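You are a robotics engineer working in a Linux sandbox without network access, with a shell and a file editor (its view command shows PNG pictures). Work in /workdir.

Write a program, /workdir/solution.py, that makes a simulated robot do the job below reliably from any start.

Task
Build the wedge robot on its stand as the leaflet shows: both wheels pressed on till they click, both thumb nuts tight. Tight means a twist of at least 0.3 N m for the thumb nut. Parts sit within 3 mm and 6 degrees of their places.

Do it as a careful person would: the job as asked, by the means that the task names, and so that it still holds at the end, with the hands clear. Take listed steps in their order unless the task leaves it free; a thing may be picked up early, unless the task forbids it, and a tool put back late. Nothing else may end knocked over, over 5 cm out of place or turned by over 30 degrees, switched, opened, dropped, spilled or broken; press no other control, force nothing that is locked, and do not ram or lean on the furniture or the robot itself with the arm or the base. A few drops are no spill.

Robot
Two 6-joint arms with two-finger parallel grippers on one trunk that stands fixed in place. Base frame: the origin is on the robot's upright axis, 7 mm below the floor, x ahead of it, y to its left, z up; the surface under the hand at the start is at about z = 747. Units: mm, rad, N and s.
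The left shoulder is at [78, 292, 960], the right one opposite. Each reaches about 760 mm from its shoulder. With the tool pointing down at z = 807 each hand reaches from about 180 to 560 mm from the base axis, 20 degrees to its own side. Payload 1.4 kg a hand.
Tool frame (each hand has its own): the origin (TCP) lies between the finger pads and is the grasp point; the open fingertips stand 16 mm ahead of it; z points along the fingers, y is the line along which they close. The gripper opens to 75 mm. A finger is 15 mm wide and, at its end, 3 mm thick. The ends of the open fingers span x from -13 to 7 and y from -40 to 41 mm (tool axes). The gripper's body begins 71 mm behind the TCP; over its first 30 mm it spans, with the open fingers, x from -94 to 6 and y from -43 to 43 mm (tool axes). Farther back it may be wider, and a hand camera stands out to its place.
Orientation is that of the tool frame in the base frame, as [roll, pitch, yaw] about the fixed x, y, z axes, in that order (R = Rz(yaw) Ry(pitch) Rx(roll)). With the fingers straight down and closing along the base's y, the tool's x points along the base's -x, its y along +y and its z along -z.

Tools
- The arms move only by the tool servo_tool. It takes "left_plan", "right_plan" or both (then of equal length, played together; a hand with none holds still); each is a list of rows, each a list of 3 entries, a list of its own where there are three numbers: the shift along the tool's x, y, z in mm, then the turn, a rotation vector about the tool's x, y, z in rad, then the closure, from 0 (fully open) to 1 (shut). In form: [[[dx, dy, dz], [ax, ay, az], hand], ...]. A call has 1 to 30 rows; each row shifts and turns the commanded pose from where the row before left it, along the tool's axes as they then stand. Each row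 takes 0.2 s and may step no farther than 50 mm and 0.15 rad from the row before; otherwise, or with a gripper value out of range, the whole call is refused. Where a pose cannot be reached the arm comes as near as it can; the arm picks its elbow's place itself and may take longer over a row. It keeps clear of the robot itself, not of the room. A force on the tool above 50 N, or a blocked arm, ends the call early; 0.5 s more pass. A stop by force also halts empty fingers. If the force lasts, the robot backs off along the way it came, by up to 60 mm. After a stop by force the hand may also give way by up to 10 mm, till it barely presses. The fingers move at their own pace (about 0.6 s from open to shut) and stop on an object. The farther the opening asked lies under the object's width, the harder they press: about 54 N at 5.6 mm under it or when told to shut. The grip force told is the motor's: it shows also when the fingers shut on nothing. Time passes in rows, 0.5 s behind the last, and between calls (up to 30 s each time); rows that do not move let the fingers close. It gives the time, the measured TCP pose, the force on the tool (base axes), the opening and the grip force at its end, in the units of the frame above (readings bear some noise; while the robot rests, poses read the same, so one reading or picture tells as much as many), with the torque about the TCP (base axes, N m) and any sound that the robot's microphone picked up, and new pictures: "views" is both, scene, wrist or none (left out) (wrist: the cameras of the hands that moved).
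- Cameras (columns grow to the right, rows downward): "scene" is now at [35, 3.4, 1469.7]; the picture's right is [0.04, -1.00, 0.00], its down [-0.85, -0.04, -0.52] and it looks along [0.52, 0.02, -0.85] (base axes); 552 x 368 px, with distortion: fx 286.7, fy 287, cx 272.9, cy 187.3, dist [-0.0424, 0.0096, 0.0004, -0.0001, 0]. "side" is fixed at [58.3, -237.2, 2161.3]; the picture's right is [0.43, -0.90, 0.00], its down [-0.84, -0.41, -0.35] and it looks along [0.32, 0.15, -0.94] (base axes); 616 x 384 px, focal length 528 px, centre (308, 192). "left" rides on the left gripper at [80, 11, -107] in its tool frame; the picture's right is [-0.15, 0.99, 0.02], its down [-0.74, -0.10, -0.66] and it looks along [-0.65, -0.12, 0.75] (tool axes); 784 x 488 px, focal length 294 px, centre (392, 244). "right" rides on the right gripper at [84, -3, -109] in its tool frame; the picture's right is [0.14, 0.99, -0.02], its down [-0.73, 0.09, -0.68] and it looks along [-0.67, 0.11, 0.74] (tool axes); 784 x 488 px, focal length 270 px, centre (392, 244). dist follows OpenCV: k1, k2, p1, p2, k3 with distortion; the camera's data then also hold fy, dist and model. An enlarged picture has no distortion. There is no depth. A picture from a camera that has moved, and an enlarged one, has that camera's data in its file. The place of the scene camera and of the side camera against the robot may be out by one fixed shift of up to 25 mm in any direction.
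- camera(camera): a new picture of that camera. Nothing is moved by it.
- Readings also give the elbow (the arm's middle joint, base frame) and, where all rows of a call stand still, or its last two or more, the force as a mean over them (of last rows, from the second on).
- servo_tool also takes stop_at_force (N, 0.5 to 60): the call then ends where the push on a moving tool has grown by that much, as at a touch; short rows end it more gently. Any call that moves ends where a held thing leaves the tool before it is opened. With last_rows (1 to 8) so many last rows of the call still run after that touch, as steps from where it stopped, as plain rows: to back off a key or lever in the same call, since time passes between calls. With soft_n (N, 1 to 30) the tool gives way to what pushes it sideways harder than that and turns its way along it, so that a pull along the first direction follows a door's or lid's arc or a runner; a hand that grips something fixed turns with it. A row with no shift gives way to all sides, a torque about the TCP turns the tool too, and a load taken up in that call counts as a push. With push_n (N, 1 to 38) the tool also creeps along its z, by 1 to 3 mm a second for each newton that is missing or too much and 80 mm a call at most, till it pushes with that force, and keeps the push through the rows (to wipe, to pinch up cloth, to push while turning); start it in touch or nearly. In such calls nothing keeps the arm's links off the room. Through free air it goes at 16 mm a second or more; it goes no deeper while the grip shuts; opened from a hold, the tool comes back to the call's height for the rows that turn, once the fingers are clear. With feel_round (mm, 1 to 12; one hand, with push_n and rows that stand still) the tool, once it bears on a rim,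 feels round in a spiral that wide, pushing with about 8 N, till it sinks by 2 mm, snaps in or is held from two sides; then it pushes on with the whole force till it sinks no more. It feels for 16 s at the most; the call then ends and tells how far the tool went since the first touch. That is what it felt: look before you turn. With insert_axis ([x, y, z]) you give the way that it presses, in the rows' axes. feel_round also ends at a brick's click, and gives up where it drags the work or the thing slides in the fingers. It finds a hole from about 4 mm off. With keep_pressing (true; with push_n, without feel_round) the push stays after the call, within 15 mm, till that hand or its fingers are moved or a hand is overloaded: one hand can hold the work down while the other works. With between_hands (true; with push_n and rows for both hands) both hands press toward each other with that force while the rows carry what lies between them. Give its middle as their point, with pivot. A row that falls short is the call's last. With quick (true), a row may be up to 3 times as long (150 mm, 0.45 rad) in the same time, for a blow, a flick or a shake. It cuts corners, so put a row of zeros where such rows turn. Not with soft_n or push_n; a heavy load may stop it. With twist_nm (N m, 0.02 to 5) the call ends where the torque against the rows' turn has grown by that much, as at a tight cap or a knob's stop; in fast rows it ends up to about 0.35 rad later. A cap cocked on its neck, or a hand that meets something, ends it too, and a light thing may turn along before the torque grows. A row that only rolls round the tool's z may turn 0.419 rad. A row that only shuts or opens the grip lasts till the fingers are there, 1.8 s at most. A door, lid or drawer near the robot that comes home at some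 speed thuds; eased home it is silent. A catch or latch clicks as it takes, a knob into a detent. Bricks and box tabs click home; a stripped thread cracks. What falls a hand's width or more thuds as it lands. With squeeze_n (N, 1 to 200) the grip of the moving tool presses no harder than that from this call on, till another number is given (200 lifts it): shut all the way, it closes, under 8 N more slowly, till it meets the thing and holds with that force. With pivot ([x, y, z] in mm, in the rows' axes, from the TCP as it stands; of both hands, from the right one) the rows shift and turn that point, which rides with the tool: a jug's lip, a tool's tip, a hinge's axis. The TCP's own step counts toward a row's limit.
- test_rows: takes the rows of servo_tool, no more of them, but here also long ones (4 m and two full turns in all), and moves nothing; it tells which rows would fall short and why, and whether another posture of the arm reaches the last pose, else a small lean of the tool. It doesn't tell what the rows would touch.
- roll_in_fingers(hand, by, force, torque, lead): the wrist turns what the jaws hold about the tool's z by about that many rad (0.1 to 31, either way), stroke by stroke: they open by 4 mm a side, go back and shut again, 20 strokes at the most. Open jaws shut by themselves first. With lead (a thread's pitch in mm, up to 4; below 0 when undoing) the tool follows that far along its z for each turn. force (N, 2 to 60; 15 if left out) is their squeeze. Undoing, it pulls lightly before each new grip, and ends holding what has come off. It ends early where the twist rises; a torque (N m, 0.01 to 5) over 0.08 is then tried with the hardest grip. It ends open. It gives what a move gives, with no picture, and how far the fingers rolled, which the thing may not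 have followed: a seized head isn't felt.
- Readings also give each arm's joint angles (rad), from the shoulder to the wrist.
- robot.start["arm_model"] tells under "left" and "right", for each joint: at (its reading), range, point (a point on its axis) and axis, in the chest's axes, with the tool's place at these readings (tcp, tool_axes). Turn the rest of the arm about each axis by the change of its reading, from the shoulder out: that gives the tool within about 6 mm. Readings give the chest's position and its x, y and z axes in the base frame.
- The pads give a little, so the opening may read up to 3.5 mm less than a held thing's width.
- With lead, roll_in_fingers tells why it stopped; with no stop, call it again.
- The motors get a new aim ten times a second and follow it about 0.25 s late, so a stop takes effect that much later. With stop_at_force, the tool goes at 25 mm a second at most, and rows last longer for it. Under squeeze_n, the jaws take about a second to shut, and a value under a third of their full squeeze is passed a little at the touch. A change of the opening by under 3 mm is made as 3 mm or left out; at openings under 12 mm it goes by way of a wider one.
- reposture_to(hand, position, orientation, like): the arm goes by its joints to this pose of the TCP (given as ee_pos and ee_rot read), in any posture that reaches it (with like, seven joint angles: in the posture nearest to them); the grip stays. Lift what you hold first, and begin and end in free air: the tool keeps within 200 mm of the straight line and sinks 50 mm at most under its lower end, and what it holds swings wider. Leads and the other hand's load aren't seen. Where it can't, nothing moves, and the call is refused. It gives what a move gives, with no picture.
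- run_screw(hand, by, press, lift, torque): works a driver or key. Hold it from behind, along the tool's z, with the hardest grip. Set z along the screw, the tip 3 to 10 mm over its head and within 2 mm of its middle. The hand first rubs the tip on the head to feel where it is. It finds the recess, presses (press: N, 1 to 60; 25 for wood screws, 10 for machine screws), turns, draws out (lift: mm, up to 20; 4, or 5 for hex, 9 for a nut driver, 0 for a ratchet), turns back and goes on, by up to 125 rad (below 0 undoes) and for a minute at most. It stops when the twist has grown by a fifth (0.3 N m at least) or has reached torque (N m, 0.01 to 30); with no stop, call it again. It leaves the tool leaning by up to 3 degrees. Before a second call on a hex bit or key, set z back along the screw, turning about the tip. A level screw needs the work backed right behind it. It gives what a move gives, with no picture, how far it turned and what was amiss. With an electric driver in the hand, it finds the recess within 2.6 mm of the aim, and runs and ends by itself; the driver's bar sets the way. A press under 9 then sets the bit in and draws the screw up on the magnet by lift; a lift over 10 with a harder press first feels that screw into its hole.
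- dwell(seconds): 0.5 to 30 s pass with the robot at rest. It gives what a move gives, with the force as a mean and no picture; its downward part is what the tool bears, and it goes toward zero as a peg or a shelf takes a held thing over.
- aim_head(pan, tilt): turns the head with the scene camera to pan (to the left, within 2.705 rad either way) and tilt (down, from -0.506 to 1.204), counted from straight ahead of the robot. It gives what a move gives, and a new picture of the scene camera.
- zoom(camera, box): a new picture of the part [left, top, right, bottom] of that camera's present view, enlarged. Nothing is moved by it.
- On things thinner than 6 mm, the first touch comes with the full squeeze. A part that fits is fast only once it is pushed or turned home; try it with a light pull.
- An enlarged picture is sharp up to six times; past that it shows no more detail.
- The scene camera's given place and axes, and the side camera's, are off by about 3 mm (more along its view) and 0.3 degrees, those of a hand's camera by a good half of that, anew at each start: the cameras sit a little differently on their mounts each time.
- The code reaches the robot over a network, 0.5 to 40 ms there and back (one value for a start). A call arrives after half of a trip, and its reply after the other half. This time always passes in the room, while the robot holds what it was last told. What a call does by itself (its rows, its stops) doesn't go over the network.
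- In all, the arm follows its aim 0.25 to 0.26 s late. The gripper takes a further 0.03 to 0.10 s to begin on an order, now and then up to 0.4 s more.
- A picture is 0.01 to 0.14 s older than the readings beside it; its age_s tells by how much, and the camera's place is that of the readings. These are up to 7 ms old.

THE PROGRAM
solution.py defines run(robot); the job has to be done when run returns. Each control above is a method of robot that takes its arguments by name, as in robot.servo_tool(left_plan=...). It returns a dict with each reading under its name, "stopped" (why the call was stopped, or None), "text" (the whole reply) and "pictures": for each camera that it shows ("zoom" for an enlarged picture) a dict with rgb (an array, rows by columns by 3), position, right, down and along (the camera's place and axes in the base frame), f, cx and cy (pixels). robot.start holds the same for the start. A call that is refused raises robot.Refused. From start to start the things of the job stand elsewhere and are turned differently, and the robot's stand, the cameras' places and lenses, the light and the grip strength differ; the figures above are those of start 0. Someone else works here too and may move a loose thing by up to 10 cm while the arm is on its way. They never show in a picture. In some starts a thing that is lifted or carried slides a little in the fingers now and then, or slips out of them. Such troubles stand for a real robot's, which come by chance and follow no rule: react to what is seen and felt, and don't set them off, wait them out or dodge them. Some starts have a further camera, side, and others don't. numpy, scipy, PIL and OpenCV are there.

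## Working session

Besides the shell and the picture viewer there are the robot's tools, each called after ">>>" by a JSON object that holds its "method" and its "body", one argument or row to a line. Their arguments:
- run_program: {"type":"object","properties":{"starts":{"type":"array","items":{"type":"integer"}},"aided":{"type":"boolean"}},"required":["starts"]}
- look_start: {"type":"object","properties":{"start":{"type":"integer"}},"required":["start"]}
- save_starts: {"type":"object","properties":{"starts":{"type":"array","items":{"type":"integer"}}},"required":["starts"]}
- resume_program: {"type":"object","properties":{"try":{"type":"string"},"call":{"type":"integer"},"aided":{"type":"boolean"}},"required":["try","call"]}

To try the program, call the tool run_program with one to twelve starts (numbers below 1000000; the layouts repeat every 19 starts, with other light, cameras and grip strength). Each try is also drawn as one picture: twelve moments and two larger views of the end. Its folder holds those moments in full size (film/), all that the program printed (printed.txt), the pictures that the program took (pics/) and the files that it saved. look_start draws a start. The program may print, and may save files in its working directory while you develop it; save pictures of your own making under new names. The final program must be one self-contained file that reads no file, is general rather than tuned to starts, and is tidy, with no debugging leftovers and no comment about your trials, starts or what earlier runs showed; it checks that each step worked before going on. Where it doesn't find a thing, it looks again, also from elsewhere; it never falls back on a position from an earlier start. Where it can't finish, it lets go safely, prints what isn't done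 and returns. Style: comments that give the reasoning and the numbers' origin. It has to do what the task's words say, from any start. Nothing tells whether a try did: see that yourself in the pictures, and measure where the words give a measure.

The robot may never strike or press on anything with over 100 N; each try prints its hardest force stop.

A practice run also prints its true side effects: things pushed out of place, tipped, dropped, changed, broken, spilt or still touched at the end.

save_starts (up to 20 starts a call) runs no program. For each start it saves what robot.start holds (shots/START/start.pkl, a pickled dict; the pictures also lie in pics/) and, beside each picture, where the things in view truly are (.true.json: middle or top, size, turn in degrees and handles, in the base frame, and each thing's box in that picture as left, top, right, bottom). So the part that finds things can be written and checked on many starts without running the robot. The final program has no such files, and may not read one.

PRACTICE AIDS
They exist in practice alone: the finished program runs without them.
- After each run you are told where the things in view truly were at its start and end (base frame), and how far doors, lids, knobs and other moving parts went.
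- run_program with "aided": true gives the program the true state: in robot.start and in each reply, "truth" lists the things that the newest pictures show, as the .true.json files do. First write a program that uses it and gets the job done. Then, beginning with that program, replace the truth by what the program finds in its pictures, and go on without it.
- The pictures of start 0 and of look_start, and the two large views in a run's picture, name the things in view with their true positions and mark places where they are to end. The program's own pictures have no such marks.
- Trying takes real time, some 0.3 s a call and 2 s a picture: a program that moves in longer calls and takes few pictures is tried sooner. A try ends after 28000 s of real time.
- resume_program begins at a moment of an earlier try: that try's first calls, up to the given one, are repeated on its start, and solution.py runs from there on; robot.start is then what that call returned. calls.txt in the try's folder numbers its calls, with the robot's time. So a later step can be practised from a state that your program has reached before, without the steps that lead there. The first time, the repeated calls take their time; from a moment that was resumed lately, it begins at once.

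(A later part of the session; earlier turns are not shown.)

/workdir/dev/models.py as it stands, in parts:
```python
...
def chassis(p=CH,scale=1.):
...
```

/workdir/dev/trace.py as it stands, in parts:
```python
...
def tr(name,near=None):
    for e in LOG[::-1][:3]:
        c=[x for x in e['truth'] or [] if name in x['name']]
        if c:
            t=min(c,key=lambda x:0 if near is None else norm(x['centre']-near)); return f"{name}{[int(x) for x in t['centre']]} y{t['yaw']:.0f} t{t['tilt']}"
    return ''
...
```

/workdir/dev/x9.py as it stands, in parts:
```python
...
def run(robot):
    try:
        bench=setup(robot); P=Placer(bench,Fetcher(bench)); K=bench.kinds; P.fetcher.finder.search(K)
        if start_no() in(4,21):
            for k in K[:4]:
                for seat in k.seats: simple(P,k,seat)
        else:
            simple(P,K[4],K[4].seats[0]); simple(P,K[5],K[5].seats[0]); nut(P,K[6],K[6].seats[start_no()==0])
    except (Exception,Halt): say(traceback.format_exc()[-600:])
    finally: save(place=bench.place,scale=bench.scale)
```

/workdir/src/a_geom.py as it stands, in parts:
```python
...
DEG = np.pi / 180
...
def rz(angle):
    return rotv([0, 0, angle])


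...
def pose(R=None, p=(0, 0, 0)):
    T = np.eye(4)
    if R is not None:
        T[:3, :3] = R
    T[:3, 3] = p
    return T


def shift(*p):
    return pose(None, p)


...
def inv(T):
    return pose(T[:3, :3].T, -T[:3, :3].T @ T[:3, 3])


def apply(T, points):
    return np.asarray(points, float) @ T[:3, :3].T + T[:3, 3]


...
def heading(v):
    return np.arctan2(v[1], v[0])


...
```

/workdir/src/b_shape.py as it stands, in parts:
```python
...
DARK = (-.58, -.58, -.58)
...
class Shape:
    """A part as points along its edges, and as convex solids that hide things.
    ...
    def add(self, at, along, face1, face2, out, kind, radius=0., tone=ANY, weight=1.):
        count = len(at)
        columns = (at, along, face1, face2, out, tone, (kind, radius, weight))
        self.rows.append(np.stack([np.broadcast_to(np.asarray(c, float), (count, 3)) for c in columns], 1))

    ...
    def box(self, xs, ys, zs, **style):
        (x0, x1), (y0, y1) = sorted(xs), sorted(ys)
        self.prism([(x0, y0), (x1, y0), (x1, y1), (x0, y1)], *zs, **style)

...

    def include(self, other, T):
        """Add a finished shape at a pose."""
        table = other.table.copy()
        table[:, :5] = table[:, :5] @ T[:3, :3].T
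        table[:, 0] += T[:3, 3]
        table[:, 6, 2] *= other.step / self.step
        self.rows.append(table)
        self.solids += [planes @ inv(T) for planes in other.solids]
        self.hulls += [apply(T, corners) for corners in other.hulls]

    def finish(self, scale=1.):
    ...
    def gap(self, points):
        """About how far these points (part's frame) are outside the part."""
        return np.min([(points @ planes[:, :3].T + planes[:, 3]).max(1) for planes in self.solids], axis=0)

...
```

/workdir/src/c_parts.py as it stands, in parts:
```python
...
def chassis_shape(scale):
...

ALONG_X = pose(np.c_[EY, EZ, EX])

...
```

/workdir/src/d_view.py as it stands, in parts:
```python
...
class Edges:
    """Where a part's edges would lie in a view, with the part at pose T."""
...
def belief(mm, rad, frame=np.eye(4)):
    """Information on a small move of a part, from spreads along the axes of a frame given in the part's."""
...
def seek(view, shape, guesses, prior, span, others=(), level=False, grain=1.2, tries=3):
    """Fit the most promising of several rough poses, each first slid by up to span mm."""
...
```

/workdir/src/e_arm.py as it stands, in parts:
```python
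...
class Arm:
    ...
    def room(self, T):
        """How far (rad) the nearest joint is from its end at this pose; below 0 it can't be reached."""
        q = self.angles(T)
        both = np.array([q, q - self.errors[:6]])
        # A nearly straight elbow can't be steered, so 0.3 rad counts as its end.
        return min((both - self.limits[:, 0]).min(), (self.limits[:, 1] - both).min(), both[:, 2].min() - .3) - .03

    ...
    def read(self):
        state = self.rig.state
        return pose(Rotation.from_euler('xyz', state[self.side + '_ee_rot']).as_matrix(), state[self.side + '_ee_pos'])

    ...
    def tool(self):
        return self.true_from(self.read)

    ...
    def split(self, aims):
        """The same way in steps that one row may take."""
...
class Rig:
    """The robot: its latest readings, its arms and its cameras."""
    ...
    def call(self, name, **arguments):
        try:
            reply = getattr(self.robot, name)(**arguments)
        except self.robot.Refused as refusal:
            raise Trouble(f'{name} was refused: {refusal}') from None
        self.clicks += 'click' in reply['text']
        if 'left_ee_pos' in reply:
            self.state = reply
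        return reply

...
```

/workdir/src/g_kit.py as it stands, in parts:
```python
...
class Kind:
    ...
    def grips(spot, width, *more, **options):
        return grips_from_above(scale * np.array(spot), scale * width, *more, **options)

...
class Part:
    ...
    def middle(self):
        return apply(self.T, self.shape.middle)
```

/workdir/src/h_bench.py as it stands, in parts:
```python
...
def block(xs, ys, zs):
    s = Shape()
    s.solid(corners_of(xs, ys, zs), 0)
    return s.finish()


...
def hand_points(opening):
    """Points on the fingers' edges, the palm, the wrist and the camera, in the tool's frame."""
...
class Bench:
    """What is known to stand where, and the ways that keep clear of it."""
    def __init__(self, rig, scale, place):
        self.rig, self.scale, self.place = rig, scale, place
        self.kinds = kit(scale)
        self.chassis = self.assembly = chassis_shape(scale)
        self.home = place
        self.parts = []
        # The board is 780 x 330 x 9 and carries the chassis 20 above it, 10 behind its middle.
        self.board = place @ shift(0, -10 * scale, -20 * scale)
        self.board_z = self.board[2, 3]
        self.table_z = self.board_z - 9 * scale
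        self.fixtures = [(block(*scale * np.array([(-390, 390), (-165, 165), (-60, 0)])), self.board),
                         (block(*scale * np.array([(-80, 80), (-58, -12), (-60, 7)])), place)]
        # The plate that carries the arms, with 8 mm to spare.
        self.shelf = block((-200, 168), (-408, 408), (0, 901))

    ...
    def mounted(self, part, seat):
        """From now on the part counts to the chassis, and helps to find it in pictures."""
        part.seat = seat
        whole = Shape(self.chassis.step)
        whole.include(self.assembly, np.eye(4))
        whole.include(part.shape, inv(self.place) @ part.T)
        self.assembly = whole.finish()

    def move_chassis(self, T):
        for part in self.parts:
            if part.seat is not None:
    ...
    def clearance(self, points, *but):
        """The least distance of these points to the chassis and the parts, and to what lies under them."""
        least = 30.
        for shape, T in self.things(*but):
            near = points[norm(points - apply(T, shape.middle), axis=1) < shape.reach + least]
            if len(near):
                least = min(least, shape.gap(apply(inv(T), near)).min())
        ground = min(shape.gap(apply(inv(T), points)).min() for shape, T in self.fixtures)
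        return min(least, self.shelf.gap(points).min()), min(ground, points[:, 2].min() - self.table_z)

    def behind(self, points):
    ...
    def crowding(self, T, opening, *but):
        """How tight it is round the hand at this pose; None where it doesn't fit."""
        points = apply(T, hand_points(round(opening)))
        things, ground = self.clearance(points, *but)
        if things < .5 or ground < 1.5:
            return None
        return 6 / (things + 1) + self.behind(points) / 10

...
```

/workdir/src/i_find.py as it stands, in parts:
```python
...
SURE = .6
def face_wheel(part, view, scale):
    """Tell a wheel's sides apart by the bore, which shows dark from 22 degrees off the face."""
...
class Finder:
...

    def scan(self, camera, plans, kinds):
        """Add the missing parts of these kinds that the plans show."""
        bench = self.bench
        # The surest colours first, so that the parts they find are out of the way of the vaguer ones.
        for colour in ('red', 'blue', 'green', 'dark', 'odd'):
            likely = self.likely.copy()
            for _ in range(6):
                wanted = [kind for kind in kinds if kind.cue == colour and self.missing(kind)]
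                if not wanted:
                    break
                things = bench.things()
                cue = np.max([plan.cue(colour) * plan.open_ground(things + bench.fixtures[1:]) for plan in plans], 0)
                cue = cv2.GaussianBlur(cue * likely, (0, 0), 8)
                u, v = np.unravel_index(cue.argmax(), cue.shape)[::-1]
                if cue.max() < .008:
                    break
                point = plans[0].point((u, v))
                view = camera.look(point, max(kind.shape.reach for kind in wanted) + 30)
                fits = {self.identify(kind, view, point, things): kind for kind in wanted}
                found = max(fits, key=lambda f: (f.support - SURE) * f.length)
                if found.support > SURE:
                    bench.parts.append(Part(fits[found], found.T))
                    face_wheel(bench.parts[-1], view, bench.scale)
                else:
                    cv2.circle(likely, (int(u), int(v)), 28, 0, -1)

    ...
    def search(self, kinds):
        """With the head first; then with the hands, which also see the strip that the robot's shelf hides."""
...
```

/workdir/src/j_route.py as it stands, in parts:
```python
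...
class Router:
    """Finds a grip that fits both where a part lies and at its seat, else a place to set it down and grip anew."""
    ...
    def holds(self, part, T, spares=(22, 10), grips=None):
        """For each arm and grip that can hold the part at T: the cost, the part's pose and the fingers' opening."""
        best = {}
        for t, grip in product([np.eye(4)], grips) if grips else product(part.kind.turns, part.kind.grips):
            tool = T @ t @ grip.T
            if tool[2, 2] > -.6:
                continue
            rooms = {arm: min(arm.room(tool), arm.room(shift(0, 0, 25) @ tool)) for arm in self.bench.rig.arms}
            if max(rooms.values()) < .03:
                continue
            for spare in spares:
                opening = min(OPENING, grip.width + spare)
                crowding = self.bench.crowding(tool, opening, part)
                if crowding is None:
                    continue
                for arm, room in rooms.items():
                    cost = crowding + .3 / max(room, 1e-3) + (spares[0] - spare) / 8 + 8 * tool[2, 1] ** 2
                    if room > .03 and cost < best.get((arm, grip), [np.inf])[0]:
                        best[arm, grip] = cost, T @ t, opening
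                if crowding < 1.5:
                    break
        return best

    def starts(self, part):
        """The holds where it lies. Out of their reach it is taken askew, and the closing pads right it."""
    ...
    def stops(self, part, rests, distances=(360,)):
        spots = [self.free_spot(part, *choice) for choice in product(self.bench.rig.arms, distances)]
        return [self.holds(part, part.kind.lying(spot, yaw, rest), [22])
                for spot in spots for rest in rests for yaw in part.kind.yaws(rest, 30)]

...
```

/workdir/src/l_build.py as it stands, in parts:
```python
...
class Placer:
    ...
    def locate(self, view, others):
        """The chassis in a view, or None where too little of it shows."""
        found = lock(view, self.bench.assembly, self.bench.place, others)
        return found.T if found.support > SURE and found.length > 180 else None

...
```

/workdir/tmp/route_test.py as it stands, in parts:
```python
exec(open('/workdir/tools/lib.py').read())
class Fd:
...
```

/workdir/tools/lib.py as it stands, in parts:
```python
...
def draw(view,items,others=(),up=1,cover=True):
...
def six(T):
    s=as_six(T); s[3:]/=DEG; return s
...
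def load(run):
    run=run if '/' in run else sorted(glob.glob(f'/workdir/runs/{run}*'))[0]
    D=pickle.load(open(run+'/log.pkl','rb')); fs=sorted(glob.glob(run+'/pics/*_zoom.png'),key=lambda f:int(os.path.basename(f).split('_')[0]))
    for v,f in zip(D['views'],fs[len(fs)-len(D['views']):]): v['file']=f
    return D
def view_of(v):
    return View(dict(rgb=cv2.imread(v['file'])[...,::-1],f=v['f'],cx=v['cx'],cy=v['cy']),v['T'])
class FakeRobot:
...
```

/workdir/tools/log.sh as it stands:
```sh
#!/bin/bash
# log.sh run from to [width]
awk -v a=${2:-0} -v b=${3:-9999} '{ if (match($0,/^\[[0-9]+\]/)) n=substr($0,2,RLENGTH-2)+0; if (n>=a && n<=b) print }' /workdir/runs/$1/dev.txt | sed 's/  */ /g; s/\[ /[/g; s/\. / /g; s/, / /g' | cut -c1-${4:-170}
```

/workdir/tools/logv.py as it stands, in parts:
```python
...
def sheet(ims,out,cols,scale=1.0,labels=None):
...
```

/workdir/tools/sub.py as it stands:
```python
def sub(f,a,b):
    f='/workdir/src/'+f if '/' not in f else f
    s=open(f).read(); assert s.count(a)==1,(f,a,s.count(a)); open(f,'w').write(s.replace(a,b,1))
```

```bash
cd /workdir && tools/log.sh 018_start0 60 | grep -v "identify" | head -50; echo; tools/log.sh 018_start37 54 | grep -v "identify" | head -40
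```

```text
[62] take True width 12.9
[67] gauge [0.3 -3.1 38 -0.9 0.3 0.1] ramp 0.86/425 chas 0.72/1699 F[0 -0 -0.] ramp[390 -50 825] y-81 t1 chassis[478 -36 796] y-81 t0
[69] gauge [-1.6 1.3 28 -0.5 0.2 0.6] ramp 0.84/836 chas 0.74/227 F[0 -1 -1.] ramp[394 -46 813] y-81 t1 chassis[478 -36 796] y-81 t0
[72] gauge [-0.1 0.5 20.5 0 0.2 0.5] ramp 0.87/822 chas 0.80/259 F[0 0 -1.] ramp[391 -47 806] y-82 t0 chassis[476 -36 796] y-82 t0
[74] gauge [0.9 0.6 17.8 -0.9 0.4 -1.2] ramp 0.86/830 chas 0.78/304 F[-0 -1 7.] ramp[392 -49 804] y-83 t1 chassis[476 -36 798] y-82 t3
[76] gauge [-0.2 -0.1 -0.1 1.9 0 -0.1] ramp 0.84/748 chas 0.80/324 F[-0 -0 1.] ramp[391 -48 786] y-82 t2 chassis[476 -36 796] y-82 t0
[80] inspect [-0.4 -0.4 -0 2.6 0 -0 ] ramp 0.95/1101 chas 0.80/649 ramp[391 -47 786] y-82 t2 chassis[476 -36 796] y-82 t0
[80] next_move plate@[599 -327 764.] right cost 3.4 w 13 open 35 lean 25 last True to [476 -45 804.]
[83] check True plate@[597 -328 763.] faced True plat 0.96/913
[87] take True width 12.9
[92] gauge [-5 3.8 25.3 0.9 0.5 -0.1] plat 0.85/790 chas 0.73/1248 F[1 0 -1.] plate[473 -40 838] y98 t1 chassis[476 -36 796] y-82 t0
[95] gauge [-2.8 1.1 14.9 0.5 0.2 -0.3] plat 0.83/795 chas 0.76/835 F[0 -0 -1.] plate[475 -37 828] y98 t1 chassis[476 -36 796] y-82 t0
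[99] gauge [-0.2 1.1 13.2 0.1 -0.2 -0.9] plat 0.84/795 chas 0.80/781 F[-1 -2 1.] plate[475 -34 826] y98 t0 chassis[476 -35 796] y-81 t0
[103] gauge [0.5 0.9 18 0.3 -0 -0.2] plat 0.83/792 chas 0.78/861 F[1 0 -1.] plate[475 -33 831] y99 t0 chassis[476 -35 796] y-81 t0
[107] gauge [-1.6 1 3.7 0.7 1 -0.2] plat 0.78/822 chas 0.78/729 F[-1 -0 -1.] plate[471 -37 816] y99 t1 chassis[472 -37 796] y-81 t0
[110] gauge [-0.9 0.6 -1.4 -0.3 -0.6 0.1] plat 0.87/747 chas 0.72/681 F[-1 0 1.] plate[471 -35 812] y99 t0 chassis[472 -36 796] y-81 t0
[114] inspect [1 0.4 1.7 -2 -0.2 -0.2] plat 0.93/927 chas 0.76/664 plate[471 -35 812] y99 t0 chassis[472 -36 796] y-81 t0
[114] next_move nut@[476 -282 760.] right cost 1.8 w 26 open 48 lean -10 last False to [405 -387 756.]
[119] check True nut@[473 -283 761.] faced True nut 0.93/199
[125] take True width 24.2
[131] set_down 
[131] ine 1951 in nut
 bench=P.bench; F=P.fetcher; arm,goal=F.fetch(K,seat); part=arm.held; h=P.start(arm,goal); F.let_go(arm); rel=P.inspect(arm,part,seat)
 ~~~~~~~^^^^^^^^
 File "solution.py" line 1679 in fetch
 move = self.router.next_move(part self.router.holds(part bench.place @ seat [5]))
 File "solution.py" line 1912 in g
 r=f(self,*a,**k); say(name,show(a,r)); return r
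 File "solution.py" line 1532 in next_move
 raise Trouble(f'there is no room to grip the {part.kind.name}')
<run_path>.Trouble: there is no room to grip the nut


[54] put_aside nut@[296 15 757.]
[54] put_aside nut@[296 15 757.]
[54] put_aside nut@[296 15 757.]
[54] next_move ramp@[545 286 771.] left cost 5.0 w 13 open 35 lean 5 last True to [334 -8 803.]
[57] check True ramp@[543 284 771.] faced True ramp 0.94/1094
[62] take True width 12.5
[64] gauge [-3.1 0.2 39.3 -0.4 0 -0.4] ramp 0.85/885 chas 0.94/183 F[0 -0 -2.] ramp[315 -5 827] y-94 t1 chassis[397 -13 797] y-94 t0
[68] gauge [-0.4 -0.1 23.9 -0.8 0.7 1 ] ramp 0.90/563 chas 0.74/1726 F[-0 0 -2.] ramp[314 -7 812] y-93 t1 chassis[396 -12 797] y-94 t0
[71] gauge [-0.8 0.3 11.8 0.6 0.2 0.5] ramp 0.90/872 chas 0.84/221 F[-0 0 -1.] ramp[311 -5 801] y-94 t1 chassis[394 -13 797] y-95 t0
[73] gauge [0.4 1.2 0.2 -0.3 -0.5 0.1] ramp 0.87/856 chas 0.86/239 F[-0 1 2.] ramp[310 -6 789] y-95 t2 chassis[393 -13 797] y-95 t0
[77] inspect [0.2 0.7 0.6 1.4 -1.2 -0.1] ramp 0.87/1011 chas 0.78/425 ramp[310 -6 789] y-95 t1 chassis[393 -13 797] y-95 t0
[77] next_move plate@[440 -360 765.] right cost 1.6 w 13 open 35 lean 5 last True to [387 -12 803.]
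[81] check True plate@[436 -364 764.] faced True plat 0.93/1031
[85] take True width 12.2
[90] gauge [-2.9 -1.9 32.5 0.8 -0.2 -1.5] plat 0.81/702 chas 0.69/1824 F[0 -0 -0.] plate[394 -13 846] y-96 t1 chassis[393 -13 797] y-95 t0
[93] gauge [-0.2 -0.6 16.1 -0.1 -0.2 0.6] plat 0.78/737 chas 0.69/1102 F[0 0 -1.] plate[393 -9 831] y-94 t0 chassis[393 -13 797] y-95 t0
[97] gauge [0.7 -0 12.1 -0.2 -0.3 -0.4] plat 0.80/739 chas 0.72/968 F[-1 -3 0.] plate[392 -9 827] y-95 t0 chassis[393 -13 797] y-95 t0
[101] gauge [0.7 0.6 19.7 0.3 0.3 -0.4] plat 0.80/733 chas 0.69/1213 F[-0 -0 -0.] plate[392 -9 834] y-95 t0 chassis[393 -13 797] y-95 t0
[105] gauge [-3.7 0.3 0.5 0.4 0.7 0.2] plat 0.85/689 chas 0.64/808 F[0 -0 -2.] plate[391 -13 815] y-94 t1 chassis[392 -13 797] y-95 t0
[108] gauge [-2.9 -0.6 -1.3 -0 0.4 -0.5] plat 0.84/663 chas 0.61/817 F[1 0 4.] plate[392 -12 814] y-95 t1 chassis[392 -12 797] y-94 t0
[112] inspect [1 -2.2 -0.6 -0.3 1.3 -0.2] plat 0.93/934 chas 0.74/1143 plate[392 -12 814] y-95 t1 chassis[392 -12 797] y-94 t0
[112] ine 1951 in nut
 bench=P.bench; F=P.fetcher; arm,goal=F.fetch(K,seat); part=arm.held; h=P.start(arm,goal); F.let_go(arm); rel=P.inspect(arm,part,seat)
 ~~~~~~~^^^^^^^^
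 File "solution.py" line 1679 in fetch
 move = self.router.next_move(part self.router.holds(part bench.place @ seat [5]))
 File "solution.py" line 1912 in g
 r=f(self,*a,**k); say(name,show(a,r)); return r
 File "solution.py" line 1532 in next_move
 raise Trouble(f'there is no room to grip the {part.kind.name}')
<run_path>.Trouble: there is no room to grip the nut
```

```bash
cd /workdir && cat tools/lib.py | head -30; cat > tmp/calerr.py <<'EOF'
exec(open('/workdir/tools/lib.py').read())
for r in sys.argv[1:]:
    D=load(r); print(r); s=D['scale']; out=[]
    for v in D['views']:
        f=[x for x in v['fits'] if x[0]=='chassis']
        t=[x for x in v['truth'] or [] if 'chassis' in x['name']]
        if not f or not t or v['camera']=='scene' or v['n']<50: continue
        b=max(f,key=lambda x:x[2]); T=v['T']@b[1]; e=apply(T,(0,0,21.5*s))-t[0]['centre']; tool=v['tool'][v['camera']]
        out.append(f"{v['n']}{v['camera'][0]} y{heading(-tool[:3,0])/DEG:.0f} {b[2]:.2f}/{b[3]:.0f} {e.round().astype(int)}")
    print(' | '.join(out).replace('  ',' ').replace('[ ','['))
EOF
python3 tmp/calerr.py 018_start0 018_start21 018_start37; head -5 runs/018_start0/dev.txt | cut -c1-250
```

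```text
import sys,glob,os,pickle,time,json
sys.path.insert(0,'/workdir/tools')
from logv import sheet,ortho
for _f in sorted(glob.glob('/workdir/src/*.py')): exec(compile(open(_f).read(),_f,'exec'))
np.set_printoptions(precision=2,suppress=True,linewidth=170)
def draw(view,items,others=(),up=1,cover=True):
    im=view.rgb.copy()
    if cover:
        cs,_=cv2.findContours(view.covered,cv2.RETR_LIST,cv2.CHAIN_APPROX_NONE); cv2.drawContours(im,cs,-1,(255,0,255),1)
    im=cv2.resize(im,None,fx=up,fy=up,interpolation=cv2.INTER_CUBIC)
    for k,(shape,T) in enumerate(items):
        e=Edges(view,shape,T,list(others)+[x for j,x in enumerate(items) if j!=k])
        if len(e.at)==0: continue
        pl,st=e.search(3); hit=(np.abs(pl)<3*np.hypot(.3,.08*e.zoom)[:,None]).any(1)
        for p,h in zip(e.pixel,hit):
            cv2.circle(im,tuple(np.round(((p+.5)*up-.5)*16).astype(int)),18,(0,255,0) if h else (0,100,255),-1,cv2.LINE_AA,4)
    return im
def six(T):
    s=as_six(T); s[3:]/=DEG; return s
def readpose(state,side): return pose(Rotation.from_euler('xyz',state[side+'_ee_rot']).as_matrix(),state[side+'_ee_pos'])
def bundle(build,P,free,items,span=1.,iters=3,sig=2.):
    """items: list of [view,T,scale]; refines P and T in place."""
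    P0=dict(P)
    for it in range(iters):
        n=len(free); H=np.eye(n)/sig**2; g=np.array([(P0[k]-P[k]) for k in free])/sig**2
        cache={}; sup=[]
        for item in items:
            view,T,s=item[:3]; oth=item[3] if len(item)>3 else ()
            if s not in cache:
                var=[]
018_start0
64l y8 0.77/179 [0 -7 2] | 67r y90 0.72/1699 [-1 -6 -2] | 69l y8 0.74/227 [0 -8 0] | 72l y7 0.80/259 [0 -8 0] | 74l y6 0.78/304 [0 -8 1] | 76l y7 0.80/324 [0 -8 1] | 80l y7 0.80/649 [0 -9 1] | 92l y-90 0.73/1248 [-1 -8 -2] | 95l y-90 0.76/835 [-1 -8 -2] | 99l y-90 0.80/781 [-1 -9 -2] | 103l y-90 0.78/861 [-1 -9 -2] | 107l y-90 0.78/729 [-1 -9 -2] | 110l y-90 0.72/681 [-1 -8 -1] | 114r y98 0.76/664 [-1 -7 -2]
018_start21
77l y-81 0.80/1586 [0 -3 0] | 79l y-82 0.81/1433 [1 -2 0] | 83l y-81 0.77/1147 [1 -3 0] | 85l y-81 0.79/1121 [0 -2 -1] | 89l y-81 0.78/1539 [1 -3 1] | 99r y99 0.79/1570 [2 -2 -1] | 101r y100 0.80/1412 [2 -2 0] | 105r y100 0.73/1181 [2 -2 -1] | 107r y99 0.73/1135 [2 -3 -2] | 111r y99 0.73/1569 [3 -2 0] | 139r y99 0.78/966 [4 -1 1] | 141r y99 0.79/1024 [4 -2 1] | 144r y99 0.76/1123 [5 -3 2] | 146r y99 0.78/1144 [4 -3 1] | 150r y99 0.82/1296 [3 -1 1] | 152r y9 0.63/1478 [2 -2 -1] | 157r y9 0.63/1301 [3 -2 0] | 172r y9 0.62/1436 [2 -2 0] | 179r y-81 0.80/970 [0 0 -2] | 181r y-81 0.81/1095 [1 -1 -1] | 184r y-80 0.80/1219 [1 0 -1] | 186r y-81 0.78/1245 [0 0 -1] | 190r y-81 0.81/1411 [1 -3 -1] | 192r y9 0.69/1745 [2 -2 0] | 196r y10 0.61/1570 [1 -1 0] | 211r y9 0.64/1690 [1 -1 0] | 219r y99 0.77/1604 [2 0 0] | 221r y99 0.76/1493 [2 -1 0] | 224r y99 0.74/1447 [2 -1 0] | 227r y99 0.75/1466 [2 -1 0] | 230r y99 0.73/1348 [2 -2 0] | 232r y99 0.74/1369 [1 -2 -1] | 236r y99 0.71/1675 [3 -2 1] | 248l y-81 0.75/1575 [1 -3 1] | 250l y-81 0.73/1568 [1 -3 2] | 253l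 y-81 0.72/1508 [1 -3 1] | 255l y-81 0.72/1541 [0 -3 0] | 259l y-81 0.69/1874 [1 -3 2]
018_start37
64l y-3 0.94/183 [-4 0 -1] | 66l y-3 0.91/153 [-2 -1 -1] | 68r y90 0.74/1726 [-6 0 -4] | 71l y-4 0.84/221 [-5 2 0] | 73l y-4 0.86/239 [-6 1 0] | 77l y-4 0.78/425 [-6 1 0] | 90l y-90 0.69/1824 [-6 3 -2] | 93l y-90 0.69/1102 [-6 4 -1] | 97l y-90 0.72/968 [-6 4 -2] | 101l y-90 0.69/1213 [-5 3 -2] | 105l y-90 0.64/808 [-5 3 -2] | 108l y-90 0.61/817 [-5 3 -1] | 112r y86 0.74/1143 [-8 0 1]
[5] rough [463.34 -37.8  761.35  -0.52   0.14 -81.28]
[38] scale 96.27 place [478.02 -43.46 775.13   0.     0.   -82.14] time 117.8 scenefix [12.8  -5.81 16.47] [ 0.27 -0.04 -0.89]
[38] left [-1.44 -0.38 -0.   -1.49 -0.92  0.73  0.23 -0.04  1.23]
[38] right [-1.16 -0.64 -0.2   1.13 -0.53 -4.23  0.53  0.24  0.78]
[38] [0.66 0.77 0.84 0.75 0.78 0.74 0.72 0.71 0.76 0.86 0.72 0.81 0.78 0.69] [0.49 0.49 0.49 0.13 0.12 0.17]
```

```bash
cd /workdir && cat tmp/route_test.py; sed -n 45,80p tools/lib.py
```

```text
exec(open('/workdir/tools/lib.py').read())
class Fd:
    def bare_round(s,p): return 200
for n in map(int,sys.argv[1:]):
    rig=Rig(FakeRobot(n)); tr={}
    for f in glob.glob(f'shots/{n}/pics/*.true.json'):
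        x=json.load(open(f))
        for t in (x if isinstance(x,list) else x['things']): tr[t['name'],t['centre'][1]]=t
    if n==4: tr[0]=dict(name='chassis',centre=[436,-8,784],yaw=-92,size=[148],foot_top_z=[763])
    ch=[t for t in tr.values() if 'chassis' in t['name']][0]; s=max(ch['size'])/150
    b=Bench(rig,s,pose(rz(ch['yaw']*DEG),ch['centre'][:2]+[ch['foot_top_z'][0]])); K={k.name:k for k in b.kinds}; K['pack']=K['battery']; rng=np.random.default_rng(n)
    for t in tr.values():
        k=K.get(t['name'].split()[-1])
        if k: b.parts.append(Part(k,pose(rz((t['yaw']+(rng.choice([90,270]) if k.name=='wheel' else 0))*DEG),t['centre'])@shift(*-k.shape.middle)))
    R=Router(b,Fd()); out=[]; t0=time.time()
    for k in b.kinds:
        for seat in k.seats:
            ps=[p for p in b.parts if p.kind is k and p.seat is None]
            if not ps: continue
            p=min(ps,key=lambda p:norm(p.middle-(b.place@seat)[:3,3])); o=k.name[:2]+':'
            try:
                for i in range(3):
                    m=R.next_move(p,R.holds(p,b.place@seat,[5])); p.T=m.goal; o+=f"{m.arm.side[0]}{m.cost:.0f}"
                    if m.last: break
            except Trouble as e: o+=f'FAIL(take {len(R.holds(p,p.T))} put {len(R.holds(p,b.place@seat,[5]))} at {p.middle.round()} chassis-rel {apply(inv(b.place),p.middle).round()} chassis {six(b.place).round()})'
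            p.T=b.place@seat; p.seat=seat; out.append(o)
    print(n,f'{time.time()-t0:.0f}s',*out,flush=True)
                d=rowdot((full[e.index]-e.at)/.002,e.slope[:,:3]); Jp[:,j]=np.where(np.abs(d)<10*e.zoom,d,0)
            Jp=np.nan_to_num(Jp); A=e.slope; AA=np.linalg.inv(A.T@(A*w[:,None])+belief(20,.2)); B=Jp.T@(A*w[:,None])
            H+=Jp.T@(Jp*w[:,None])-B@AA@B.T; g+=Jp.T@(w*res)-B@AA@(A.T@(w*res))
        d=np.linalg.solve(H,g)
        for k,x in zip(free,d): P[k]+=1.3*x
    sd=np.sqrt(np.diag(np.linalg.inv(H)))
    print('span',span,'support',np.round(np.percentile(sup,[0,25,50,100]),2),' '.join(f'{k}={P[k]:.2f}'+(f'(±{e:.2f})' if e>.08 else '') for k,e in zip(free,sd)))
    return sup
def load(run):
    run=run if '/' in run else sorted(glob.glob(f'/workdir/runs/{run}*'))[0]
    D=pickle.load(open(run+'/log.pkl','rb')); fs=sorted(glob.glob(run+'/pics/*_zoom.png'),key=lambda f:int(os.path.basename(f).split('_')[0]))
    for v,f in zip(D['views'],fs[len(fs)-len(D['views']):]): v['file']=f
    return D
def view_of(v):
    return View(dict(rgb=cv2.imread(v['file'])[...,::-1],f=v['f'],cx=v['cx'],cy=v['cy']),v['T'])
class FakeRobot:
    class Refused(Exception): pass
    def __init__(s,n): s.start=pickle.load(open(f'/workdir/shots/{n}/start.pkl','rb'))
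def plane_img(V,T,xr,yr,res,grid=10,gain=1.):
    gx=np.arange(xr[0],xr[1],1/res)+.5/res; gy=np.arange(yr[0],yr[1],1/res)+.5/res; X,Y=np.meshgrid(gx,gy)
    im=cv2.remap(V.rgb,V.project(apply(T,np.dstack([X,Y,0*X]))).astype(np.float32),None,cv2.INTER_CUBIC)
    im=np.clip(im*gain,0,255).astype(np.uint8); o=im.copy()
    for k in range(-500,500,grid):
        u=int((k-xr[0])*res);v=int((k-yr[0])*res); cv2.line(o,(u,0),(u,9999),(0,255,255),1); cv2.line(o,(0,v),(9999,v),(0,255,255),1)
    im=cv2.addWeighted(im,.8,o,.2,0)
    for k in range(-500,500,grid):
        u=int((k-xr[0])*res);v=int((k-yr[0])*res); cv2.putText(im,str(k),(u-8,im.shape[0]-4),0,.35,(255,0,0),1); cv2.putText(im,str(k),(2,v+3),0,.35,(255,0,0),1)
    return im
```

```bash
cd /workdir && cat >> tools/lib.py <<'EOF'
class Fd:
    def bare_round(s,p): return 200
def true_bench(n):
    rig=Rig(FakeRobot(n)); tr={}
    for f in glob.glob(f'/workdir/shots/{n}/pics/*.true.json'):
        x=json.load(open(f))
        for t in (x if isinstance(x,list) else x['things']): tr[t['name'],t['centre'][1]]=t
    if n==4: tr[0]=dict(name='chassis',centre=[436,-8,784],yaw=-92,size=[148],foot_top_z=[763])
    ch=[t for t in tr.values() if 'chassis' in t['name']][0]; s=max(ch['size'])/150
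    b=Bench(rig,s,pose(rz(ch['yaw']*DEG),ch['centre'][:2]+[ch['foot_top_z'][0]])); K={k.name:k for k in b.kinds}; K['pack']=K['battery']; rng=np.random.default_rng(n)
    for t in tr.values():
        k=K.get(t['name'].split()[-1])
        if k: b.parts.append(Part(k,pose(rz((t['yaw']+(rng.choice([90,270]) if k.name=='wheel' else 0))*DEG),t['centre'])@shift(*-k.shape.middle)))
    return b
EOF
cat > tmp/t.py <<'EOF'
exec(open('/workdir/tools/lib.py').read())
b=true_bench(18); R=Router(b,Fd()); p=[p for p in b.parts if p.kind.name=='nut' and p.middle[1]>0][0]
print(apply(inv(b.place),p.middle), len(R.starts(p)), [len(s) for s in R.stops(p,p.kind.rests[:1])])
for t in p.kind.turns:
    for g in p.kind.grips[:17:4]:
        T=p.T@t@g.T; print(round(heading(-T[:3,0])/DEG),g.cost,[round(a.room(T),2) for a in b.rig.arms],np.array(b.clearance(apply(T,hand_points(36)),p)),round(b.shelf.gap(apply(T,hand_points(36))).min()))
EOF
python3 tmp/t.py
```

```text
[ -20.03 -100.64  -12.  ] 31 [17, 17, 18, 19]
-65 2.25 [np.float64(-0.22), np.float64(0.27)] [-4.73 -5.6 ] 87
-65 0.25 [np.float64(0.46), np.float64(0.15)] [-3.97  3.37] 65
-65 0.25 [np.float64(1.0), np.float64(-0.0)] [-1.52  3.47] 45
-65 2.25 [np.float64(0.76), np.float64(-0.2)] [3.18 3.6 ] 29
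-65 6.25 [np.float64(0.42), np.float64(-0.46)] [6.72 2.47] 21
-5 2.25 [np.float64(0.09), np.float64(0.14)] [-1.55 -5.48] 90
-5 0.25 [np.float64(0.56), np.float64(0.55)] [-3.97  3.37] 39
-5 0.25 [np.float64(0.95), np.float64(0.87)] [-5.61  3.47] -6
-5 2.25 [np.float64(0.88), np.float64(0.96)] [-46.75   3.6 ] -47
-5 6.25 [np.float64(0.65), np.float64(0.68)] [-65.15   3.71] -65
55 2.25 [np.float64(0.55), np.float64(-0.36)] [-4.73 -5.6 ] 84
55 0.25 [np.float64(0.39), np.float64(0.37)] [-3.97  3.37] 55
55 0.25 [np.float64(0.22), np.float64(0.95)] [-1.74  3.47] 27
55 2.25 [np.float64(0.01), np.float64(0.84)] [3.19 3.6 ] 5
55 6.25 [np.float64(-0.27), np.float64(0.48)] [-5.43  2.47] -5
115 2.25 [np.float64(-0.77), np.float64(0.21)] [8.21 3.3 ] 29
115 0.25 [np.float64(-0.8), np.float64(0.58)] [5.21 3.37] 39
115 0.25 [np.float64(-0.85), np.float64(0.86)] [1.88 3.47] 53
115 2.25 [np.float64(-0.91), np.float64(0.88)] [-1.79  3.6 ] 69
115 6.25 [np.float64(-0.98), np.float64(0.66)] [-4.78  2.47] 85
175 2.25 [np.float64(-0.08), np.float64(0.18)] [-24.09   3.3 ] -24
175 0.25 [np.float64(-0.17), np.float64(0.07)] [14.4   3.37] 14
175 0.25 [np.float64(-0.31), np.float64(-0.08)] [17.36  3.47] 47
175 2.25 [np.float64(-0.48), np.float64(-0.27)] [4.22 3.6 ] 79
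175 6.25 [np.float64(-0.68), np.float64(-0.52)] [-1.37  2.47] 117
-125 2.25 [np.float64(0.47), np.float64(-1.06)] [6.1 3.3] 12
-125 0.25 [np.float64(0.72), np.float64(-1.07)] [5.64 3.37] 27
-125 0.25 [np.float64(0.76), np.float64(-1.07)] [1.88 3.47] 46
-125 2.25 [np.float64(0.61), np.float64(-1.08)] [-1.79  3.6 ] 66
-125 6.25 [np.float64(0.42), np.float64(-1.09)] [-4.78  2.47] 88
```

```bash
cd /workdir && cat > tmp/t.py <<'EOF'
exec(open('/workdir/tools/lib.py').read())
ims=[]
D=load('018_start0'); s=D['scale']
for n in (38,67,92):
    v=[v for v in D['views'] if v['n']==n][0]; V=view_of(v); b=max([x for x in v['fits'] if x[0]=='chassis'],key=lambda x:x[2]); T=V.T@b[1]
    st=Shape(2.)
    for d in (1,-1): st.box((d*72,d*80),(-55,-15),(-8,7))
    ims.append(draw(V,[(chassis_shape(s),T),(st.finish(s),T)],cover=False)); ims.append(np.clip((V.rgb/255.)**.55*255,0,255).astype(np.uint8))
sheet(ims,'tmp/a.png',2,1.0,['']*6)
EOF
python3 tmp/t.py
```

```text
(no output)
```

View /workdir/tmp/a.png

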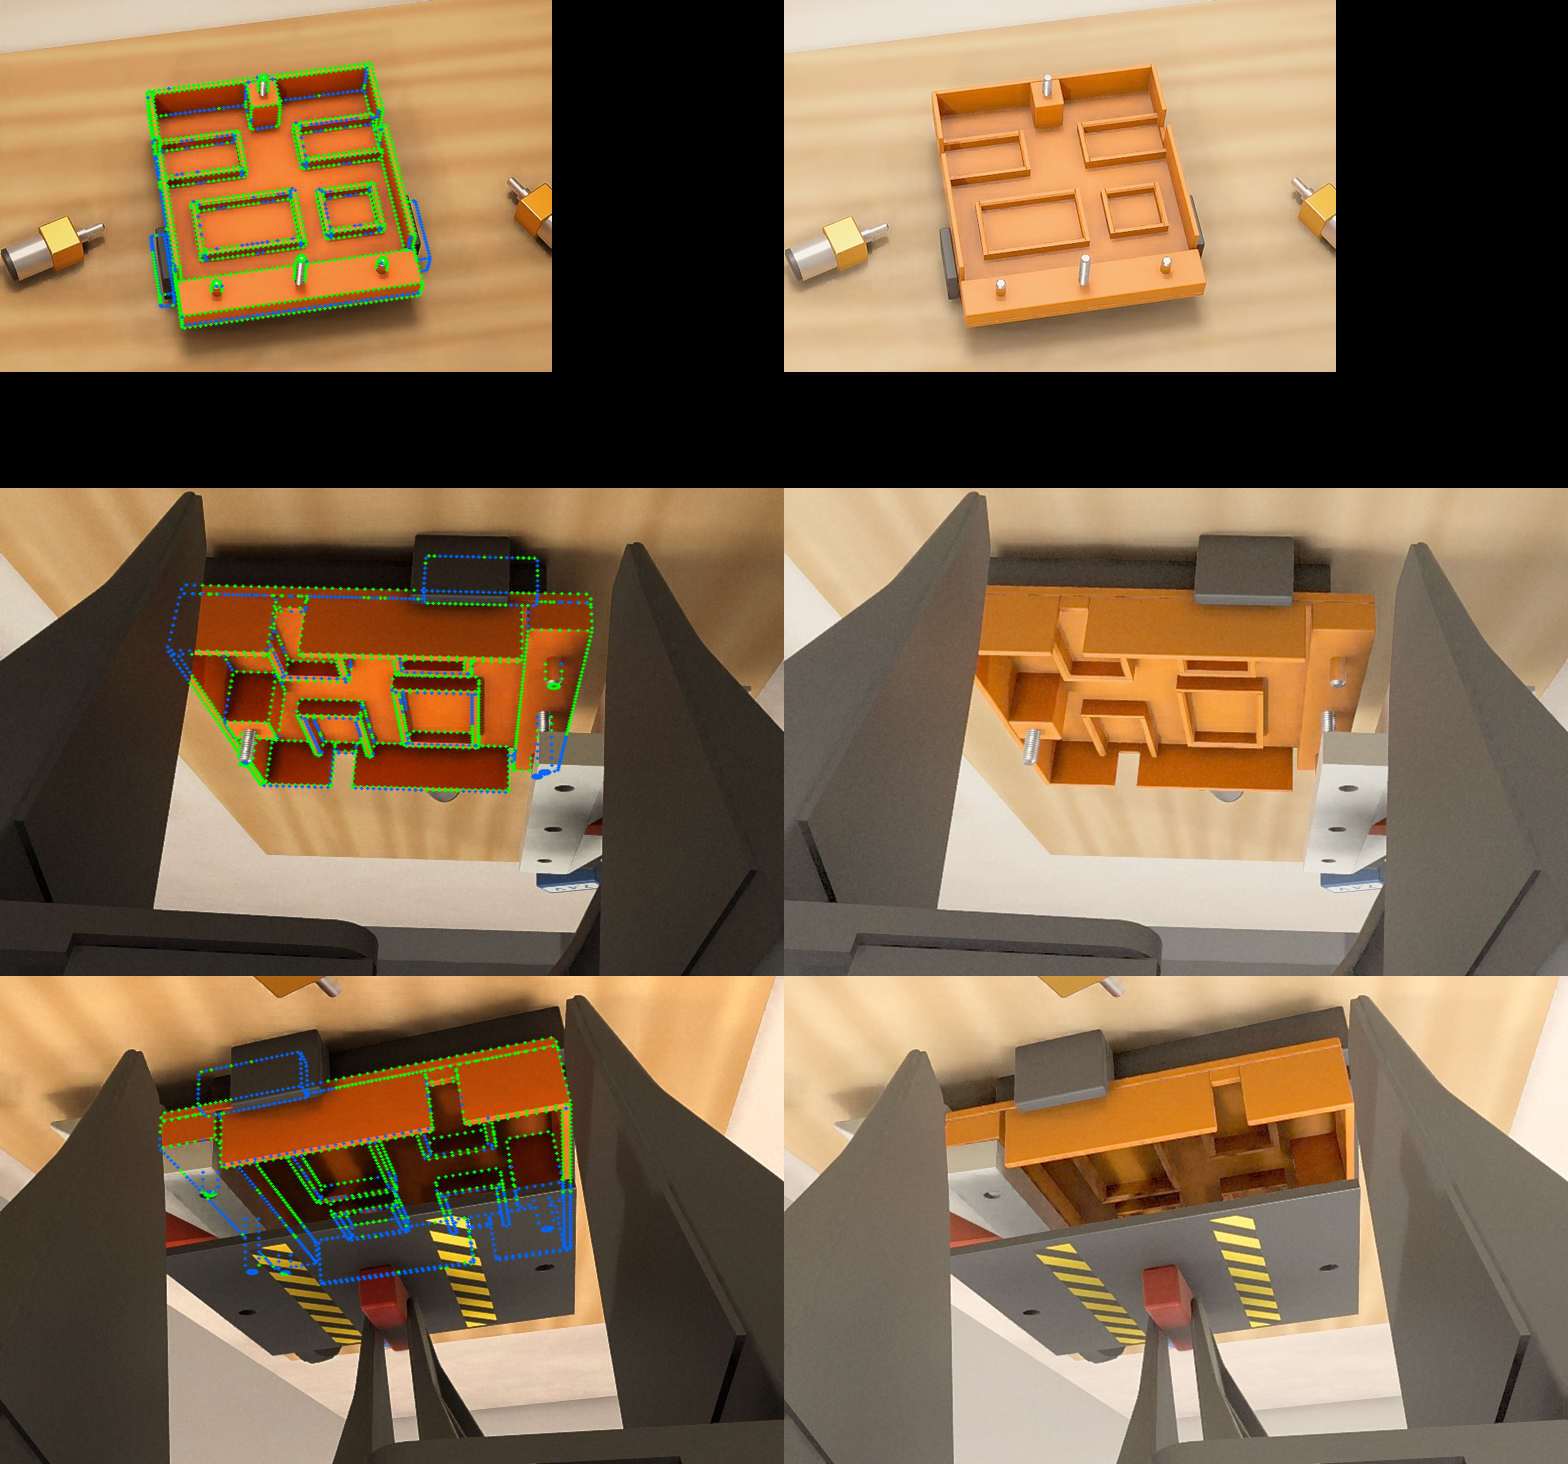

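```bash
cd /workdir && cat > tmp/t.py <<'EOF'
exec(open('/workdir/tools/lib.py').read())
from scipy.optimize import minimize
items=[]
for r in ('018_start0','018_start21','018_start37','018_start4'):
    D=load(r); s=D['scale']
    for v in D['views']:
        if v['n']==38 or (r.endswith('t0') and v['n']==67):
            V=view_of(v); b=max([x for x in v['fits'] if x[0]=='chassis'],key=lambda x:x[2]); items.append((V,V.T@b[1],s,chassis_shape(s)))
def build(p,s):
    st=Shape(1.5)
    for d in (1,-1): st.box((d*p[0],d*p[1]),(p[2],p[3]),(-20,p[4]),radius=1.,tone=DARK)
    return st.finish(s)
def cost(p,w):
    c=0
    for V,T,s,ch in items:
        e=Edges(V,build(p,s),T,[(ch,T)]); pl,st=e.search(12); c-=np.average((st/(1+(pl/e.zoom[:,None]/w)**2)).max(1),weights=e.weight)
    return c
p=np.array([71,77,-46,-10,6.])
for w in (1.5,.5): p=minimize(cost,p,(w,),method='Nelder-Mead',options=dict(initial_simplex=p+np.r_[np.zeros((1,5)),np.eye(5)*w],maxfev=200)).x; print(p)
for V,T,s,ch in items:
    f=seek(V,build(p.round(1),s),[T@shift(0,5,0)],belief((2,10,.3),(.002,.002,.03)),12,[(ch,T)],level=True,grain=.9); print(six(inv(T)@f.T),round(f.support,2),round(f.length))
EOF
python3 tmp/t.py
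```

```text
[ 68.84  77.09 -44.87  -9.84   7.43]
[ 68.78  77.   -44.89 -10.13   7.64]
[-0.01  0.02 -0.02  0.    0.01 -0.04] 0.97 109
[ 0.34 -0.45  0.01 -0.   -0.   -0.3 ] 0.5 92
[ 0.08  0.07  0.17 -0.01 -0.01  0.1 ] 0.97 109
[ 0.06 -0.03  0.01  0.    0.01  0.01] 0.97 105
[ 0.04 -0.03  0.07 -0.    0.01 -0.02] 0.97 104
```

```bash
cd /workdir && cat > tmp/ed.py <<'EOF'
exec(open('tools/sub.py').read())
sub('b_shape.py','def include(self, other, T):','def include(self, other, T, weight=1.):')
sub('b_shape.py','table[:, 6, 2] *= other.step / self.step','table[:, 6, 2] *= weight * other.step / self.step')
sub('c_parts.py','''ALONG_X = pose''','''def stand_shape(scale):
    """The stand's two cheeks, in the frame of a chassis that sits at its place."""
    s = Shape(1.5)
    for d in (1, -1):
        s.box((d * 69, d * 77), (-45, -10), (-20, 7.6), radius=1., tone=DARK)
    return s.finish(scale)


ALONG_X = pose''')
sub('h_bench.py','''        part.seat = seat
        whole = Shape(self.chassis.step)
        whole.include(self.assembly, np.eye(4))
        whole.include(part.shape, inv(self.place) @ part.T)
''','''        part.seat = seat
        if part.kind.name != 'nut':
            part.T = self.place @ seat
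        whole = Shape(self.chassis.step)
        whole.include(self.assembly, np.eye(4))
        # The ramp's nose droops till the plate lies on it, so its edges don't count.
        whole.include(part.shape, inv(self.place) @ part.T, part.kind.name != 'ramp')
''')
sub('h_bench.py','''(block(*scale * np.array([(-80, 80), (-58, -12), (-60, 7)])), place)]''','''(block(*scale * np.array([(-78, 78), (-46, -9), (-60, 8)])), place)]''')
sub('h_bench.py','''        ground = min(shape.gap(apply(inv(T), points)).min() for shape, T in self.fixtures)
        return min(least, self.shelf.gap(points).min()), min(ground, points[:, 2].min() - self.table_z)
''','''        return min(least, self.shelf.gap(points).min()), self.over_ground(points)

    def over_ground(self, points):
        gaps = [shape.gap(apply(inv(T), points)).min() for shape, T in self.fixtures]
        return min(*gaps, points[:, 2].min() - self.table_z)
''')
sub('j_route.py','''        best = {}
''','''        best = {}
        # A part that seems to lie in the board shows only how far the heights are out.
        sunk = max(0, -self.bench.over_ground(apply(T, part.shape.corners)))
''')
sub('j_route.py','self.bench.crowding(tool, opening, part)','self.bench.crowding(shift(0, 0, sunk) @ tool, opening, part)')
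sub('i_find.py','''                    bench.parts.append(Part(fits[found], found.T))
                    face_wheel(bench.parts[-1], view, bench.scale)
''','''                    self.add(Part(fits[found], found.T), view)
''')
sub('i_find.py','''    def scan(self, camera, plans, kinds):''','''    def add(self, part, view):
        """A picture gives the distance to 1.5 % at worst; the ground under the part gives it better."""
        bench = self.bench
        face_wheel(part, view, bench.scale)
        ray = part.middle - view.T[:3, 3]
        farther = -bench.over_ground(apply(part.T, part.shape.corners)) / ray[2]
        if abs(farther) < .015:
            part.T = shift(*(farther * ray)) @ part.T
        bench.parts.append(part)

    def scan(self, camera, plans, kinds):''')
sub('l_build.py','''        return found.T if found.support > SURE and found.length > 180 else None''','''        # The more edge is in view, the less of it can fit by chance.
        return found.T if found.length > 180 and found.support > .5 + 45 / found.length else None''')
sub('e_arm.py',"self.clicks += 'click' in reply['text']","self.clicks += any(sound in reply['text'].partition('heard:')[2] for sound in ('click', 'snap'))")
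EOF
python3 tmp/ed.py; sed -i 's/K\[6\].seats\[start_no()==0\]/K[6].seats[start_no() in(0,23)]/' dev/x9.py; tools/build.sh dev/trace.py dev/x9.py
```

```text
(no output)
```

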